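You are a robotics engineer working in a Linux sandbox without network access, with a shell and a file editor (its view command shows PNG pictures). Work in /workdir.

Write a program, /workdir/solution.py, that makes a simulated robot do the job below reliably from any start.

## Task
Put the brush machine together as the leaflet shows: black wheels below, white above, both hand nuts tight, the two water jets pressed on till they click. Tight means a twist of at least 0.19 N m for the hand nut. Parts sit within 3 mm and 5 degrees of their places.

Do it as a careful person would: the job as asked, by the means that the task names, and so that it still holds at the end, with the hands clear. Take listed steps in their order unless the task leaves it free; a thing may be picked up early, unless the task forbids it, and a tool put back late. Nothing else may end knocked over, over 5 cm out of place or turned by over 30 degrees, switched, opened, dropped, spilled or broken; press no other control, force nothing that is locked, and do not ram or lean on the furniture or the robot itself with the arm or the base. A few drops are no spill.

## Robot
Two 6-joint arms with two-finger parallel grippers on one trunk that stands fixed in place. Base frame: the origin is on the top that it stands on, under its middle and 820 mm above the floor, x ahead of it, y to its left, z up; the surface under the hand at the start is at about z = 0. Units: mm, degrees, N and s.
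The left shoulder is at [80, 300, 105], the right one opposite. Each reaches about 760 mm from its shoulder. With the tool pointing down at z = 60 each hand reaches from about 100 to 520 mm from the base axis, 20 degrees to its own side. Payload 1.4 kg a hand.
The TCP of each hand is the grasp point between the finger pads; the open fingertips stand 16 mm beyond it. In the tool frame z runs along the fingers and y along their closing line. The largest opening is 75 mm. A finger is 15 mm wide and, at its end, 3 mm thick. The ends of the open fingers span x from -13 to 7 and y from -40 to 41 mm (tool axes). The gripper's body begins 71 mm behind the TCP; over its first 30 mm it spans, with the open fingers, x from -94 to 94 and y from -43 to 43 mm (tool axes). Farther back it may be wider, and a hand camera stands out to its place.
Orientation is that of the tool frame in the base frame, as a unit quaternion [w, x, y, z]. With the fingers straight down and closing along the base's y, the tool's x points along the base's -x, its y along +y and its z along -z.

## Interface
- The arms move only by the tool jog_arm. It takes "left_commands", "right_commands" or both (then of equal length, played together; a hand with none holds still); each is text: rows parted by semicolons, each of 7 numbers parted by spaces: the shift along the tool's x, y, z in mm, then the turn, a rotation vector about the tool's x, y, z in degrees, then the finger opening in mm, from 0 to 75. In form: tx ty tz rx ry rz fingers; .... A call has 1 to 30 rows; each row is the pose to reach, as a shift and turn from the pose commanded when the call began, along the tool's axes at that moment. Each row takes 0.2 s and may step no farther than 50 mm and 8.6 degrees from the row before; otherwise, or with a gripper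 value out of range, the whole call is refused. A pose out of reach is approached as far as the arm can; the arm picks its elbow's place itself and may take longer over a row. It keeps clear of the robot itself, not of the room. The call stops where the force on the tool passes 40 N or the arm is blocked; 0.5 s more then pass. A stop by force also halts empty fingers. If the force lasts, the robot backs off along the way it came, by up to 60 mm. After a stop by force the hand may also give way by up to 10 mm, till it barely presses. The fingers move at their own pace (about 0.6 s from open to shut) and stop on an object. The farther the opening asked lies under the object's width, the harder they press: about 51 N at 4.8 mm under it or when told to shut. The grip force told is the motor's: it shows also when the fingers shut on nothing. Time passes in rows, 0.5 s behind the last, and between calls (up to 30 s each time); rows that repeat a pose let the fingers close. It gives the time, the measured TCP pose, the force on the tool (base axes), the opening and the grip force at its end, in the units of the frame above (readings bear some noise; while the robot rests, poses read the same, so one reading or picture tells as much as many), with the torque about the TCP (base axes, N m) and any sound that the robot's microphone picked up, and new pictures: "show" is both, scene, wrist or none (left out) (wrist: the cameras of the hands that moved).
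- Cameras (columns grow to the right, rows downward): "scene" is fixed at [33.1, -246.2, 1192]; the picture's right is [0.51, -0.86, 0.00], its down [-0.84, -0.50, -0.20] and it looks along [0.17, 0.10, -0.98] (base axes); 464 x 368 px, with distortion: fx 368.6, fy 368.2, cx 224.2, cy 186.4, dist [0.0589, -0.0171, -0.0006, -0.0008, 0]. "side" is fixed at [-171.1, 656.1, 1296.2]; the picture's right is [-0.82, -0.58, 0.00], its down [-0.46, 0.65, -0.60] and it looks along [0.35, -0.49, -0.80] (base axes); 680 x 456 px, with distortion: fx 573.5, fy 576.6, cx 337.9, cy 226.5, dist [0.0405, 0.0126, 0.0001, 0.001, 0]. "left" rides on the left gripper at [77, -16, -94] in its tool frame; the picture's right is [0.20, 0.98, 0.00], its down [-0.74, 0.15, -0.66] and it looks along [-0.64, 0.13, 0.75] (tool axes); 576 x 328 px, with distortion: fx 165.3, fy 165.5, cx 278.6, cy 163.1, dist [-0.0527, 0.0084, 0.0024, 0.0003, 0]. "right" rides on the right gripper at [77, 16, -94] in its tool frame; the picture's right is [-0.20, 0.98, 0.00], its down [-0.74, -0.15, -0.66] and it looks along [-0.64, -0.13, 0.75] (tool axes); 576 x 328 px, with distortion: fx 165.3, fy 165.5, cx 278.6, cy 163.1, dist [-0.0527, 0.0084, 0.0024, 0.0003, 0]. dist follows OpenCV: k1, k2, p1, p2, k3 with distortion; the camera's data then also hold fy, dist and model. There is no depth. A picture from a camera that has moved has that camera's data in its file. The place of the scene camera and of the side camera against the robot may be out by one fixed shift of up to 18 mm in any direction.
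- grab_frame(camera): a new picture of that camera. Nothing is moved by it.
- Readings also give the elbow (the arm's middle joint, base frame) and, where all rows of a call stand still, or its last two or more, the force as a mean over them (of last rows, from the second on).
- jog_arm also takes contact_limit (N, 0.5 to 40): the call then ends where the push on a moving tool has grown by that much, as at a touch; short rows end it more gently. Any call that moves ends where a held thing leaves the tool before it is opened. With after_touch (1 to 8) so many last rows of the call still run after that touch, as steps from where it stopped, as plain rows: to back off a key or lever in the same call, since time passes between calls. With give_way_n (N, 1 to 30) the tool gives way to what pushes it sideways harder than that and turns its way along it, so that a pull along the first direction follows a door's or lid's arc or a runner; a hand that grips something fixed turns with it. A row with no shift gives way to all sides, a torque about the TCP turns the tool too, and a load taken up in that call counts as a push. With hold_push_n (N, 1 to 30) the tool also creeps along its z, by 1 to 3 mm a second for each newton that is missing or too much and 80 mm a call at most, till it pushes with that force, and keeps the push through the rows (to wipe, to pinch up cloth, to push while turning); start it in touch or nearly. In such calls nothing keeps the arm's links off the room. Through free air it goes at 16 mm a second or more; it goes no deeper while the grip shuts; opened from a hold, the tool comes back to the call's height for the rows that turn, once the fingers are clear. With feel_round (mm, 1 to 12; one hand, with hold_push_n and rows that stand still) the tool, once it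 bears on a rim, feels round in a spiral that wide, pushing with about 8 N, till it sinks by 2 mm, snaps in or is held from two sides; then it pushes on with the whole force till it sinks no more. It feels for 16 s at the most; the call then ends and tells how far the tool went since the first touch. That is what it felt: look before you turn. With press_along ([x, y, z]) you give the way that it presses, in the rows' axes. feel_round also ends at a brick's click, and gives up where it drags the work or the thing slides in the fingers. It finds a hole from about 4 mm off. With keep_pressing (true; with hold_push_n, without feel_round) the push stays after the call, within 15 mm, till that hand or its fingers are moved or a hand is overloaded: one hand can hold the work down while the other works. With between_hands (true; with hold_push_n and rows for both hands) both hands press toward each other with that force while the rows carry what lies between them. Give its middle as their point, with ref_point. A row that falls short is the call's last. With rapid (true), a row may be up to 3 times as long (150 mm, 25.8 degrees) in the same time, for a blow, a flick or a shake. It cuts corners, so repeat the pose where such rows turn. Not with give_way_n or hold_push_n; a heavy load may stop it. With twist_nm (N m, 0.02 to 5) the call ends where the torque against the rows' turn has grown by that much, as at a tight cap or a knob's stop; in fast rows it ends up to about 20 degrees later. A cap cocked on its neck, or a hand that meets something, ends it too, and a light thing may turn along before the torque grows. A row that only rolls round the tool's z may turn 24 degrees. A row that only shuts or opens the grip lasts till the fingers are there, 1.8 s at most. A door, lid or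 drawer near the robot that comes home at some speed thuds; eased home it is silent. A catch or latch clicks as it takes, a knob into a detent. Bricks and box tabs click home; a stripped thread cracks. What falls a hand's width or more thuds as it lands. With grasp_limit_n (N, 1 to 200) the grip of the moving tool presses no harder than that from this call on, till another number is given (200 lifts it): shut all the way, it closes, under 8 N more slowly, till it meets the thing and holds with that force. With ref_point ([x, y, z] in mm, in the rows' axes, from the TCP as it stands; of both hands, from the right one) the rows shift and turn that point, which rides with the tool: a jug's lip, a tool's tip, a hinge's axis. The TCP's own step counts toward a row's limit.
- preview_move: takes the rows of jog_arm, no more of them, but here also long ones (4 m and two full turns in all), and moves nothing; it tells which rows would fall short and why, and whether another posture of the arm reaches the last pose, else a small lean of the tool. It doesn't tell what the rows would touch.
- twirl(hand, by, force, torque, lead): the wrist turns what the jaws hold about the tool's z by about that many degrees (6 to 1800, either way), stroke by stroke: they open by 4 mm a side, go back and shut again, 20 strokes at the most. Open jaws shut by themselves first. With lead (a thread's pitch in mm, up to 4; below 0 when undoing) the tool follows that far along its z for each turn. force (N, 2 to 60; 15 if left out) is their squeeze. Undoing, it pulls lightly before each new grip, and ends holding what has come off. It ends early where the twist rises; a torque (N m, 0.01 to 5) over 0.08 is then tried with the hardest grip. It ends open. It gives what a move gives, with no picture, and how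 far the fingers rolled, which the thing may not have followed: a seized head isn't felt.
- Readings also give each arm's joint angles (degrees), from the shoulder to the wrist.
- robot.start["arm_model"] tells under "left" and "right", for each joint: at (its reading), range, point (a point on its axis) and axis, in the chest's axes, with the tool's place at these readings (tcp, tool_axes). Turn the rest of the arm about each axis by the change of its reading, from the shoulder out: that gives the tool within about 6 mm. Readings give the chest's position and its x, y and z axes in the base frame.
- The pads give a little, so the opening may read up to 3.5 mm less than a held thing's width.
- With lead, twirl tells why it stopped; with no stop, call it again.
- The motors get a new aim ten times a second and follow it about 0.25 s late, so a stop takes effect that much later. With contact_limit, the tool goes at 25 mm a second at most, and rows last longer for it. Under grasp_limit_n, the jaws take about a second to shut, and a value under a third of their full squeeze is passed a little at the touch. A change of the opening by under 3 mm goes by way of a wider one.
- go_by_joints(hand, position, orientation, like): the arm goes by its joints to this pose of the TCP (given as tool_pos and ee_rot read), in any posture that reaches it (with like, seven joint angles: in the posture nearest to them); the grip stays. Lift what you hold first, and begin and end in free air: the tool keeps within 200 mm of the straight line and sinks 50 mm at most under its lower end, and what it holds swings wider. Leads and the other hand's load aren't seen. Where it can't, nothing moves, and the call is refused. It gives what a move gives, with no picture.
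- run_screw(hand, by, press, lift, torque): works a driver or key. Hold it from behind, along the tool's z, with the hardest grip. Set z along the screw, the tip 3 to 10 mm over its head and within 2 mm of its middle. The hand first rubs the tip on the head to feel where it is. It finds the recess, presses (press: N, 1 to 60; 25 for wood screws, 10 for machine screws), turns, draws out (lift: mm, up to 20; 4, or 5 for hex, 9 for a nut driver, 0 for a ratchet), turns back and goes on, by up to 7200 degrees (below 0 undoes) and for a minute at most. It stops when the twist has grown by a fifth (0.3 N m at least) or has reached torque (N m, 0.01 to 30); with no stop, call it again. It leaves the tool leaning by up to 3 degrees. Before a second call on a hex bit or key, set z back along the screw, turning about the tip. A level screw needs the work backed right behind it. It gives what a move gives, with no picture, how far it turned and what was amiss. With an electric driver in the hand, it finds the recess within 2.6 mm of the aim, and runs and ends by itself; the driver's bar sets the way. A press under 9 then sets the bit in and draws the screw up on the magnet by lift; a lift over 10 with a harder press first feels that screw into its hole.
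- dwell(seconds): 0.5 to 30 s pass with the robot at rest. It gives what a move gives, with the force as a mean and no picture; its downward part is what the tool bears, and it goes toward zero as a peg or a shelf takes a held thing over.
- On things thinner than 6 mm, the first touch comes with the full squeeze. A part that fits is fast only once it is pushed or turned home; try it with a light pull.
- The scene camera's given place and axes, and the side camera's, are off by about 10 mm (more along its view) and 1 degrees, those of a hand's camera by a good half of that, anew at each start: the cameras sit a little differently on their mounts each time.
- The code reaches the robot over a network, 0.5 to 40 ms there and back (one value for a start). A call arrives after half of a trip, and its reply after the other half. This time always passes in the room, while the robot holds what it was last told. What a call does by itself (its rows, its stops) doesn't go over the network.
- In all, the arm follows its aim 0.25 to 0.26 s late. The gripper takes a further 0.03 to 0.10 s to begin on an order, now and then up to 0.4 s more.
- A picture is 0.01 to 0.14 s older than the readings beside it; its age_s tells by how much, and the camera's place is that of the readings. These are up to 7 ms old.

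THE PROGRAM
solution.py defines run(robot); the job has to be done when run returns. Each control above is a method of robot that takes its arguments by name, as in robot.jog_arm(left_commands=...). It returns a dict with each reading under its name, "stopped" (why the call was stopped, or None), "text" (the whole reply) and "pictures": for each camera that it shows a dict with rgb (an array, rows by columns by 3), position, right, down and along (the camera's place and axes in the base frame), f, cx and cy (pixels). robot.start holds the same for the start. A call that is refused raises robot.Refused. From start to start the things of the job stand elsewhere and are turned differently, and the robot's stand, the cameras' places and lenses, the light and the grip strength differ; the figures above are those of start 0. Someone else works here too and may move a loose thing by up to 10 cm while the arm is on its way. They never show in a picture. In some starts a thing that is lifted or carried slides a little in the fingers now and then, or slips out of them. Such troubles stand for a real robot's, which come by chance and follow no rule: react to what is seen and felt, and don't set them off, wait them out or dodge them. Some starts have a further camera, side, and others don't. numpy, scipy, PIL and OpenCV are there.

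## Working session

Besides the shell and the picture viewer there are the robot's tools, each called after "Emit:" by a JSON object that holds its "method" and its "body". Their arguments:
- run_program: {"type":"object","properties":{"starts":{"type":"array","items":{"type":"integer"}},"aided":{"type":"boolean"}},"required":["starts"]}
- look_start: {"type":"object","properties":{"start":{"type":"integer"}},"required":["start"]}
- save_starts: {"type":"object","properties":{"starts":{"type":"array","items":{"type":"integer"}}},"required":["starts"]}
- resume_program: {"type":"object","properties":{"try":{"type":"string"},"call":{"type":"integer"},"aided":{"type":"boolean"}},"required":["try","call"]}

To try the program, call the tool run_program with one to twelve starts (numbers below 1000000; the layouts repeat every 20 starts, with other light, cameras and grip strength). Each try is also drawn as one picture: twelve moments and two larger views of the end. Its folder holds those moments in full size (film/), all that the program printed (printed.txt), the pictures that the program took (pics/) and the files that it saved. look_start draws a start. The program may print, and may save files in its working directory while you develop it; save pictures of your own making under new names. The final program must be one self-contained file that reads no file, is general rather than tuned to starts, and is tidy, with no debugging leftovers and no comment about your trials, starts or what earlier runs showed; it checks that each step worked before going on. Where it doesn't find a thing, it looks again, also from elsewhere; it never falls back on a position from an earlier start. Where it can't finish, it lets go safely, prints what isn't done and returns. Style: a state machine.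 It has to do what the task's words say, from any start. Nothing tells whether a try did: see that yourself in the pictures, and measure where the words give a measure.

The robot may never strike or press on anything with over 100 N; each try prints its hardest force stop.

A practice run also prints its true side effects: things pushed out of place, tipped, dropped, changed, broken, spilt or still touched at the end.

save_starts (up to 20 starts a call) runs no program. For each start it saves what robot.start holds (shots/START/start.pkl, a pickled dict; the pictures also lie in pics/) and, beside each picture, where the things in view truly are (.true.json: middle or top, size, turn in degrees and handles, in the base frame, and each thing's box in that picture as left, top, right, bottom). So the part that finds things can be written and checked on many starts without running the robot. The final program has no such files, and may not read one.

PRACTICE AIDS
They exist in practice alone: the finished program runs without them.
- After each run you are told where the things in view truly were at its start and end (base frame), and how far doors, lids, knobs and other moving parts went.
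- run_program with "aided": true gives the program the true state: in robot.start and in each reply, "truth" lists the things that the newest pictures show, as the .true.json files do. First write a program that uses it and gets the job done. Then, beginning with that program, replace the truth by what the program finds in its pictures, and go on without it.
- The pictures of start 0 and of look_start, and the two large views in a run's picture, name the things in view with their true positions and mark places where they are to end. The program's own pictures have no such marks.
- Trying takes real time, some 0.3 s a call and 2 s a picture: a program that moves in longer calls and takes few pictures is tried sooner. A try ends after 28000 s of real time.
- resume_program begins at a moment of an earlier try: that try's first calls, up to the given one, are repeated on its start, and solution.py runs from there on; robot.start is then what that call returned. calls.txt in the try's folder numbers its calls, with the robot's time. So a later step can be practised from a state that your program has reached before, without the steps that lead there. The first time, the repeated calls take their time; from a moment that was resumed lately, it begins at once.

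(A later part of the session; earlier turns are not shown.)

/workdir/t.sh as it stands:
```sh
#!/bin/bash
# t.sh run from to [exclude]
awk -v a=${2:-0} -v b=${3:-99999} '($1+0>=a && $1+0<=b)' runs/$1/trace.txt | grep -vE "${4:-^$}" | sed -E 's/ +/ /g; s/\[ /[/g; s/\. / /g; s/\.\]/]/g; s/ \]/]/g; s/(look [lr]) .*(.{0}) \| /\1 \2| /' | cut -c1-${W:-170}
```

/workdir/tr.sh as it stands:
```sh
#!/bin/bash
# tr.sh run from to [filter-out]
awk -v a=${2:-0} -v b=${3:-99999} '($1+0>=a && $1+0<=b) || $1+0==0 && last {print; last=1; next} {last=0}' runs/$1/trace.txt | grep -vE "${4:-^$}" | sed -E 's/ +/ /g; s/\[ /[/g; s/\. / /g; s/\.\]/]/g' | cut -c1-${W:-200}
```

```bash
cd /workdir && W=170 ./tr.sh 010_start27 0 37 | head -40; W=170 ./t.sh 010_start34 180 240 "settle"
```

```text
0 0 > prepare
5 8 fingers 75.0 F[-3.4 1.5 -3 ] w75.1
7 10 fingers 45 F[-3 0.5 -3.7] w45.0
9 11 fingers 20 F[-6.8 1.6 -6.4] w19.9
11 12 fingers 75.0 F[-4.3 2.1 -4.5] w75.3
12 12 calibrate_camera [-14.2 -3.1 12.2 0.1 -0.3 -0 ]
18 23 fingers 75.0 F[-4.4 -1.1 -4.9] w75.0
20 24 fingers 45 F[-4.8 -2.1 -5.3] w45.0
22 25 fingers 20 F[-5.2 -1.3 -6.4] w19.9
24 28 fingers 75.0 F[0 -0.1 0.2] w74.8
25 28 calibrate_camera [-5.5 1.6 -0.2 0.1 -0.3 -0.1]
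26 30 > locate
28 30 look r macbas:0.36 | macbas[62.5 -83.7 -0.5] y-89.8
29 30 look r macbas:0.36 | macbas[62.7 -83.5 -0.5] y-89.9
30 30 look r macbas:0.33 | macbas[62.7 -83.5 -0.5] y-89.9
31 30 look r macbas:0.33 | macbas[62.7 -83.5 -0.5] y-89.9
31 30 TROUBLE locate: the right camera does not show the machine base
31 30 > locate
33 30 look r macbas:0.27 | macbas[72.5 -88.3 -0.5] y74.9
34 30 look r macbas:0.25 | macbas[72.5 -88.3 -0.5] y74.9
35 30 look r macbas:0.27 | macbas[72.5 -88.3 -0.5] y74.9
36 30 look r macbas:0.26 | macbas[72.5 -88.3 -0.5] y74.9
36 30 TROUBLE locate: the right camera does not show the machine base
36 30 > locate
182 392 fingers 0 F[-0.7 1 1] w16.6
183 392 look r | watjet[3.4 -2.1 0.2]
184 394 > bring
186 399 look r | watjet[2.9 -3.3 0.2] t0.8/1 macbas[2.4 -4.7 -0.1] y-0.4
189 407 look r | watjet[1.7 -3.8 -0.1] macbas[2.4 -4.7 -0.1] y-0.4
192 416 look r | watjet[2 -3.7 0.1] macbas[2.4 -4.7 -0.1] y-0.4
192 416 > lower
193 418 lower to 5.6 h 6.2 off [0.4 1 6.2 0.2 -0.1 0] F[2.5 2.3 2.1] w16.6 T[278 -134 112] y-102.0 t1
194 419 lower to 3.0 h 4.9 off [0.5 0.6 4.9 0.2 -0.2 0.1] F[-1.1 0.8 2.5] w16.6 T[278 -134 110] y-102.0 t1
195 419 look r | watjet[2.7 -3.9 0.2] t0.2/1 macbas[2.4 -4.7 -0.1] y-0.4
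195 419 > press
196 420 lower to 3.7 (7,) h 0.4 off [-1.2 -0.1 0.4 -0.5 0.5 0.1] F[1.7 1.5 3.8] w16.6 T[278 -135 106] y-102.0 t1
197 421 lower to -0.6 (11,) h -1.0 off [-0.1 -0.6 -1 0 -0.3 0] F[2.1 1.9 10.9] w16.6 T[278 -135 105] y-102.0 t1
198 422 lower to -2.0 (15,) h -1.7 off [-1 -0.4 -1.6 -0.3 0.1 0.2] F[-1.4 -2.6 12.4] w16.6 T[278 -135 105] y-102.0 t1
199 423 lower to -2.7 (20,) h -5.5 off [-2.4 -2.6 -5.5 -0.1 0 0.1] F[0.7 1.3 20.4] w16.6 T[278 -135 105] y-102.0 t2
200 424 lower to -5.0 h -0.4 off [0.2 0.8 -0.4 0.8 -0.8 0.1] F[-3.9 -5.1 1.1] w16.6 T[278 -134 105] y-102.0 t2
201 424 look r | watjet[2.3 -4.1 -0] t0.9/2 macbas[2.4 -4.7 -0] y-0.4
202 426 lower to 1.0 {'push': -5} h 3.2 off [-0.2 1.1 3.2 0.7 -0.7 0.1] F[-3.7 -3.2 -3.8] w16.6 T[278 -134 108] y-102.0 t1
202 426 TROUBLE press: the water jet does not click on
202 426 > recover
204 428 lower to 15.1 (0,) h 14.0 off [-1 -1 14 0 0.3 -0.1] F[-3.1 -2.2 -4.2] w16.6 T[277 -136 120] y-102.0 t0
205 430 lower to 26.0 (0,) h 23.8 off [-2.3 -1.3 23.8 -0.1 0.5 0.1] F[-1.3 -1.2 -4.6] w16.6 T[276 -136 129] y-102.0 t0
205 430 > bring
207 431 look r | watjet[2.1 -4.3 -0] macbas[2.4 -4.7 -0] y-0.4
210 440 look r | watjet[2 -3.6 0.3] macbas[2.4 -4.7 -0] y-0.3
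212 444 look r | watjet[1.8 -3.9 0.3] t0.3/1 macbas[2.4 -4.7 -0] y-0.3
212 444 > lower
213 446 lower to 5.7 h 4.4 off [-0.3 1 4.4 -0 -0.1 0.1] F[3.3 1.1 2.8] w16.6 T[278 -134 110] y-102.0 t1
214 446 look r | watjet[2.1 -4 -0.3] t0.0/1 macbas[2.4 -4.7 -0] y-0.3
214 446 > press
215 447 lower to 3.1 (7,) h -0.3 off [-0.2 -0.2 -0.3 -0.4 0.2 -0] F[0 1.6 6.7] w16.6 T[278 -135 105] y-102.0 t0
216 448 lower to -1.3 (11,) h -0.9 off [-0.8 0.1 -0.9 -0 -0.5 0.2] F[2.4 -0.3 12.6] w16.6 T[278 -135 105] y-102.0 t1
217 449 lower to -1.9 (15,) h -1.5 off [-0.7 -1.4 -1.5 -0.7 0.3 -0] F[-2.6 -0.8 12.9] w16.6 T[278 -135 105] y-102.0 t1
218 450 lower to -2.5 (20,) h -4.6 off [-2.6 -1.3 -4.6 -0.3 -0.3 0.4] F[0.8 -0.5 19.4] w16.6 T[277 -135 105] y-102.0 t2
219 452 lower to -4.1 h -0.3 off [0.6 0.1 -0.3 0.2 -0.3 -0] F[-5.4 -2.6 -1.3] w16.6 T[278 -134 105] y-102.0 t1
220 452 look r | watjet[2.6 -4.1 -0.1] t0.2/1 macbas[2.4 -4.7 -0] y-0.3
221 453 lower to 1.0 {'push': -5} h 4.3 off [-0.2 1.1 4.3 0.1 -0.2 0.1] F[-2.7 -2.6 -3.8] w16.6 T[278 -134 110] y-102.0 t1
221 453 TROUBLE press: the water jet does not click on
221 453 > recover
223 455 lower to 16.4 (0,) h 14.4 off [-1.2 -0.2 14.4 -0.2 0.2 0.1] F[-1.8 -0.1 -3.2] w16.6 T[277 -135 120] y-102.0 t1
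224 457 lower to 26.4 (0,) h 25.8 off [-1.3 -0.3 25.8 -0.2 0.1 0.1] F[-2.6 -1.7 -3.1] w16.6 T[277 -135 132] y-102.0 t1
224 457 > set_down
226 461 look r | watjet[2.7 -3.8 -1.2] t0.4/1 macbas[2.4 -4.7 -0] y-0.3
230 473 fingers 34.0 F[-0.2 -0.8 1.1] w33.8
232 477 > choose
232 477 plan watjet right direct True at [268.5 53 0] head 60 pitch 22 q [59 24 100 35 88 -0]
232 477 > pick
235 485 look r | watjet[1.6 -3.5 1.1] macbas[2.6 -4.6 -0] y-0.4
239 489 look r | macbas[2.5 -4.6 -0] y-0.4
```

View /workdir/runs/010_start34/film.png

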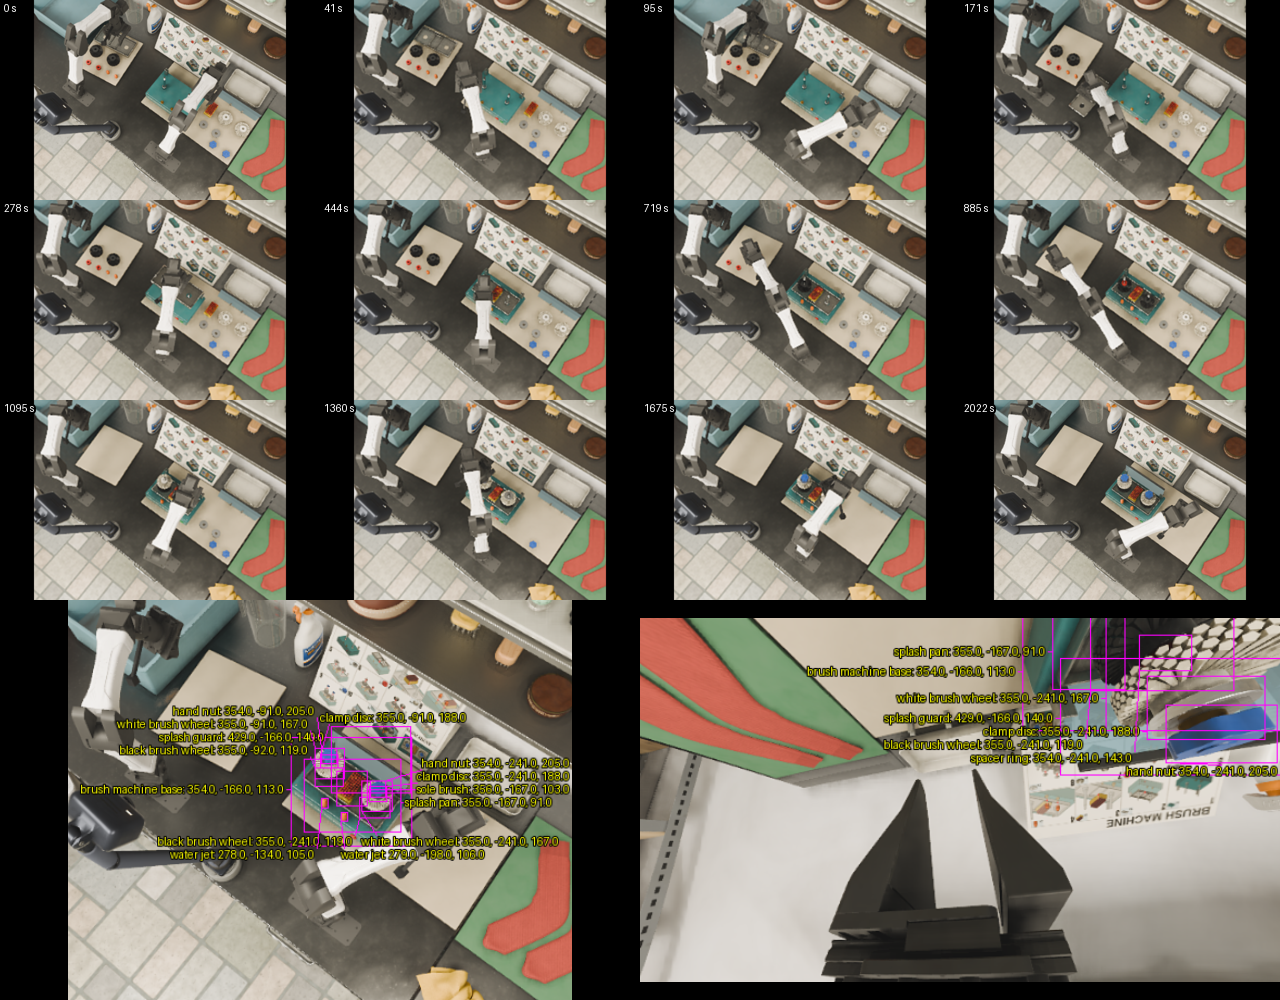

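```bash
cd /workdir && for r in runs/010_*; do echo "== $r"; grep -E "lower to .*\([1-9][0-9]*,\)|heard|'push': -5" $r/trace.txt | sed -E 's/ +/ /g; s/off \[[^]]*\]//; s/w1[0-9.]+//; s/lower to [-0-9.]+//; s/None //; s/y-?[0-9.]+ t/t/' | cut -c1-110; done
```

```text
== runs/010_start20
159 320 !! {'heard': 'snap'}
159 320  (7,) h -0.0  F[2.6 2.6 5.7]  T[ 277. -135. 106.] t1
191 393 !! {'heard': 'snap'}
191 393  (7,) h -1.7  F[ 2.9 -6.9 6.4]  T[ 278. -199. 105.] t0
== runs/010_start21
167 335 !! {'heard': 'snap'}
167 335  (7,) h -0.7  F[3. 0.8 5.7]  T[ 278. -135. 105.] t0
203 420 !! {'heard': 'snap'}
203 420  (7,) h -1.5  F[ 3.7 -7.3 10. ]  T[ 278. -198. 105.] t0
== runs/010_start22
161 324 !! {'heard': 'snap'}
161 324  (7,) h -0.5  F[3.7 4. 6.3]  T[ 278. -134. 105.] t0
190 384 !! {'heard': 'snap'}
190 384  (7,) h -1.4  F[ 4.6 -7.8 9.2]  T[ 278. -198. 105.] t1
== runs/010_start23
162 325  (7,) h -0.5  F[2.9 1.5 5. ]  T[ 278. -135. 106.] t0
163 326 !! {'heard': 'snap'}
163 326  (11,) h -1.9  F[ 1.2 1.5 12.5]  T[ 278. -135. 105.] t0
190 381  (7,) h -0.6  F[ 3.3 -1. 7. ]  T[ 278. -199. 105.] t0
191 382  (11,) h -1.0  F[ 2.8 -0.9 12.4]  T[ 278. -199. 105.] t1
192 383  (15,) h -3.6  F[-0.1 -0.4 13.5]  T[ 278. -199. 105.] t1
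193 384  (20,) h -6.6  F[ 1.1 -1.8 19.6]  T[ 277. -199. 105.] t2
194 386 !! {'heard': 'snap'}
== runs/010_start24
210 470 !! {'heard': 'snap'}
210 470  (7,) h -1.5  F[1. 3. 6.6]  T[ 278. -135. 105.] t0
257 574  (7,) h -0.2  F[1.9 0.3 4.2]  T[ 277. -199. 106.] t1
258 575 !! {'heard': 'snap'}
258 575  (11,) h -1.5  F[ 1. 1.6 12.4]  T[ 278. -199. 105.] t0
== runs/010_start25
161 321 !! {'heard': 'snap'}
161 321  (7,) h 0.2  F[2.8 2.8 8.4]  T[ 278. -135. 105.] t0
195 398 !! {'heard': 'snap'}
195 398  (7,) h -1.5  F[ 2.9 -8. 8.3]  T[ 278. -198. 105.] t0
== runs/010_start27
== runs/010_start28
163 328  (7,) h 0.3  F[1.3 1.2 5.2]  T[ 278. -135. 106.] t0
164 329 !! {'heard': 'snap'}
164 329  (11,) h -1.6  F[ 0.4 -0.9 14.6]  T[ 278. -135. 105.] t0
199 410 !! {'heard': 'snap'}
199 410  (7,) h -1.3  F[ 1.2 -6.4 6.2]  T[ 278. -198. 105.] t0
== runs/010_start29
162 330  (7,) h 1.2  F[0.8 2.2 4.8]  T[ 278. -135. 106.] t0
163 331 !! {'heard': 'snap'}
163 331  (11,) h -1.1  F[-1.4 2.2 10.3]  T[ 278. -135. 105.] t1
198 406 !! {'heard': 'snap'}
198 406  (7,) h -2.0  F[ 4.4 -7.8 8.1]  T[ 278. -199. 105.] t0
== runs/010_start30
164 338 !! {'heard': 'snap'}
164 338  (7,) h -1.3  F[3.4 2.8 6.2]  T[ 278. -135. 105.] t0
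196 408 !! {'heard': 'snap'}
196 408  (7,) h -1.7  F[ 3.3 -6.3 6.5]  T[ 278. -198. 105.] t0
== runs/010_start34
196 420  (7,) h 0.4  F[1.7 1.5 3.8]  T[ 278. -135. 106.] t1
197 421  (11,) h -1.0  F[ 2.1 1.9 10.9]  T[ 278. -135. 105.] t1
198 422  (15,) h -1.7  F[-1.4 -2.6 12.4]  T[ 278. -135. 105.] t1
199 423  (20,) h -5.5  F[ 0.7 1.3 20.4]  T[ 278. -135. 105.] t2
202 426  {'push': -5} h 3.2  F[-3.7 -3.2 -3.8]  T[ 278. -134. 108.] t1
215 447  (7,) h -0.3  F[0. 1.6 6.7]  T[ 278. -135. 105.] t0
216 448  (11,) h -0.9  F[ 2.4 -0.3 12.6]  T[ 278. -135. 105.] t1
217 449  (15,) h -1.5  F[-2.6 -0.8 12.9]  T[ 278. -135. 105.] t1
218 450  (20,) h -4.6  F[ 0.8 -0.5 19.4]  T[ 277. -135. 105.] t2
221 453  {'push': -5} h 4.3  F[-2.7 -2.6 -3.8]  T[ 278. -134. 110.] t1
252 517 !! {'heard': 'snap'}
288 594  (7,) h -0.8  F[2.1 1.1 5.8]  T[ 278. -199. 106.] t0
289 595  (11,) h -0.9  F[ 3. -0.1 9.8]  T[ 277. -199. 106.] t1
290 596  (15,) h -3.5  F[-3.3 0.9 11.3]  T[ 277. -199. 106.] t1
291 597  (20,) h -6.3  F[ 0. -0.3 21. ]  T[ 277. -199. 106.] t2
294 600  {'push': -5} h 1.9  F[-3.5 -2. -4.3]  T[ 279. -198. 108.] t1
== runs/010_start41
159 315 !! {'heard': 'snap'}
159 315  (7,) h -0.2  F[0.7 0.3 7.2]  T[ 278. -135. 105.] t0
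190 382  (7,) h -1.3  F[-0.9 0.5 0.6]  T[ 278. -198. 106.] t0
191 382 !! {'heard': 'snap'}
191 382  (11,) h -3.3  F[ 3.3 -8. 12.1]  T[ 278. -198. 105.] t1
```

```bash
cd /workdir && W=170 ./t.sh 010_start34 240 300 "settle"; timeout 300 python3 replay.py 010_start34 183,195,201,253,287,293 "raw=1,scale=4,crop=(235,140,375,270),cols=3"
```

```text
242 498 fingers 0 F[0.1 0.6 0.7] w16.7
243 498 look r | watjet[2.1 -5.3 1.5] macbas[2.5 -4.6 -0] y-0.4
244 500 > bring
246 504 look r | watjet[1.1 -4.6 1.1] macbas[2.5 -4.6 -0] y-0.3
249 513 look r | watjet[0.8 -4.2 1.5] macbas[2.5 -4.6 -0] y-0.3
249 513 > lower
250 515 lower to 5.0 h 11.5 off [0.4 0.4 11.5 0.3 -0.5 -0.1] F[1.5 1.4 7.6] w16.7 T[279 -134 116] y-103.0 t0
251 516 lower to 5.0 {'push': 2} h 10.5 off [-0.6 0.4 10.5 0.3 -0.4 -0] F[-1 -0.9 7.2] w16.7 T[279 -134 115] y-103.0 t0
252 517 !! None {'heard': 'snap'}
252 517 lower to 10.5 h 0.9 off [-0.8 -0.6 0.9 -0.5 0.8 -0] F[-3.5 -1.6 -9.6] w16.7 T[278 -134 105] y-103.0 t1
253 517 look r | watjet[1.4 -4.6 0.9] t1.1/1 macbas[2.5 -4.6 -0] y-0.3
254 517 look r | watjet[1.4 -4.6 0.8] t1.2/1 macbas[2.5 -4.6 -0] y-0.3
254 517 > press
255 519 lower to 0.8 h 0.1 off [-1 -0.5 0.1 -0.5 0.8 -0.1] F[2.6 2.3 2.6] w16.7 T[278 -134 105] y-103.0 t1
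255 519 > release
256 520 fingers 34.0 F[-0.1 0.3 0] w33.8
258 524 > verify
259 524 look r | macbas[2.5 -4.6 -0] y-0.3
259 524 > choose
259 524 plan watjet right direct True at [258.7 240.6 12.1] head 75 pitch 34 q [69 51 56 40 85 -4]
259 524 > pick
263 539 look r | watjet[3.6 -1.8 0.1]
267 543 look r | 
271 556 fingers 0 F[1.3 1.8 -0.2] w16.7
272 556 look r | watjet[2.9 -1.5 -1.2]
273 558 > bring
275 565 look r | watjet[2 -3.5 -0] macbas[2.5 -4.5 -0] y-0.3
278 573 look r | watjet[2.3 -4 0] t0.7/1 macbas[2.5 -4.5 -0] y-0.3
281 581 look r | watjet[1.4 -3.9 0.3] macbas[2.5 -4.5 -0] y-0.3
284 590 look r | watjet[1.8 -3.7 -0.3] macbas[2.5 -4.5 -0] y-0.3
284 590 > lower
285 592 lower to 6.1 h 9.9 off [1 -0.7 9.9 0.3 -0.3 -0.3] F[2 1.8 4.3] w16.7 T[278 -198 116] y-150.0 t1
286 593 lower to 6.1 {'push': 2} h 3.5 off [-0.3 -0.6 3.5 -0.5 0.5 0.1] F[0.7 -0.4 3.1] w16.7 T[278 -198 109] y-150.0 t0
287 593 look r | watjet[1.6 -4.5 -0.3] macbas[2.5 -4.5 -0] y-0.3
287 593 > press
288 594 lower to 2.1 (7,) h -0.8 off [-0.7 -0.6 -0.8 -0.6 0.6 0.2] F[2.1 1.1 5.8] w16.7 T[278 -199 106] y-150.0 t0
289 595 lower to -1.8 (11,) h -0.9 off [-1 -0.8 -0.9 0 -0.2 -0] F[3 -0.1 9.8] w16.7 T[277 -199 106] y-151.0 t1
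290 596 lower to -1.9 (15,) h -3.5 off [-1.4 -1.7 -3.5 -0.4 0.7 -0.3] F[-3.3 0.9 11.3] w16.7 T[277 -199 106] y-151.0 t1
291 597 lower to -4.5 (20,) h -6.3 off [-4 -2.6 -6.3 -0.4 0.2 0.1] F[0 -0.3 21] w16.7 T[277 -199 106] y-150.0 t2
292 599 lower to -5.8 h -0.4 off [0.7 0 -0.4 0.3 -0.7 -0.2] F[-8.2 -4 3.3] w16.7 T[278 -198 106] y-150.0 t1
293 599 look r | watjet[2.3 -4.2 -0.8] t0.6/1 macbas[2.5 -4.5 -0] y-0.3
294 600 lower to 1.0 {'push': -5} h 1.9 off [0.3 0.6 1.9 -0.1 -0.4 0.3] F[-3.5 -2 -4.3] w16.7 T[279 -198 108] y-150.0 t1
295 601 lower to 1.4 h 1.2 off [0.5 -1.4 1.2 0 -0.1 -0.1] F[-2.2 -0.4 -2.5] w16.7 T[278 -199 107] y-150.0 t1
295 601 > release
296 602 fingers 34.0 F[-0.9 -0.9 -2.7] w33.6
298 606 > verify
299 606 look r | macbas[2.5 -4.5 0] y-0.3
299 606 > choose
299 606 plan blawhe left direct True at [323.7 386 11.9] head -15 pitch 44 q [-31 -20 144 23 61 -42]
299 606 > pick
```

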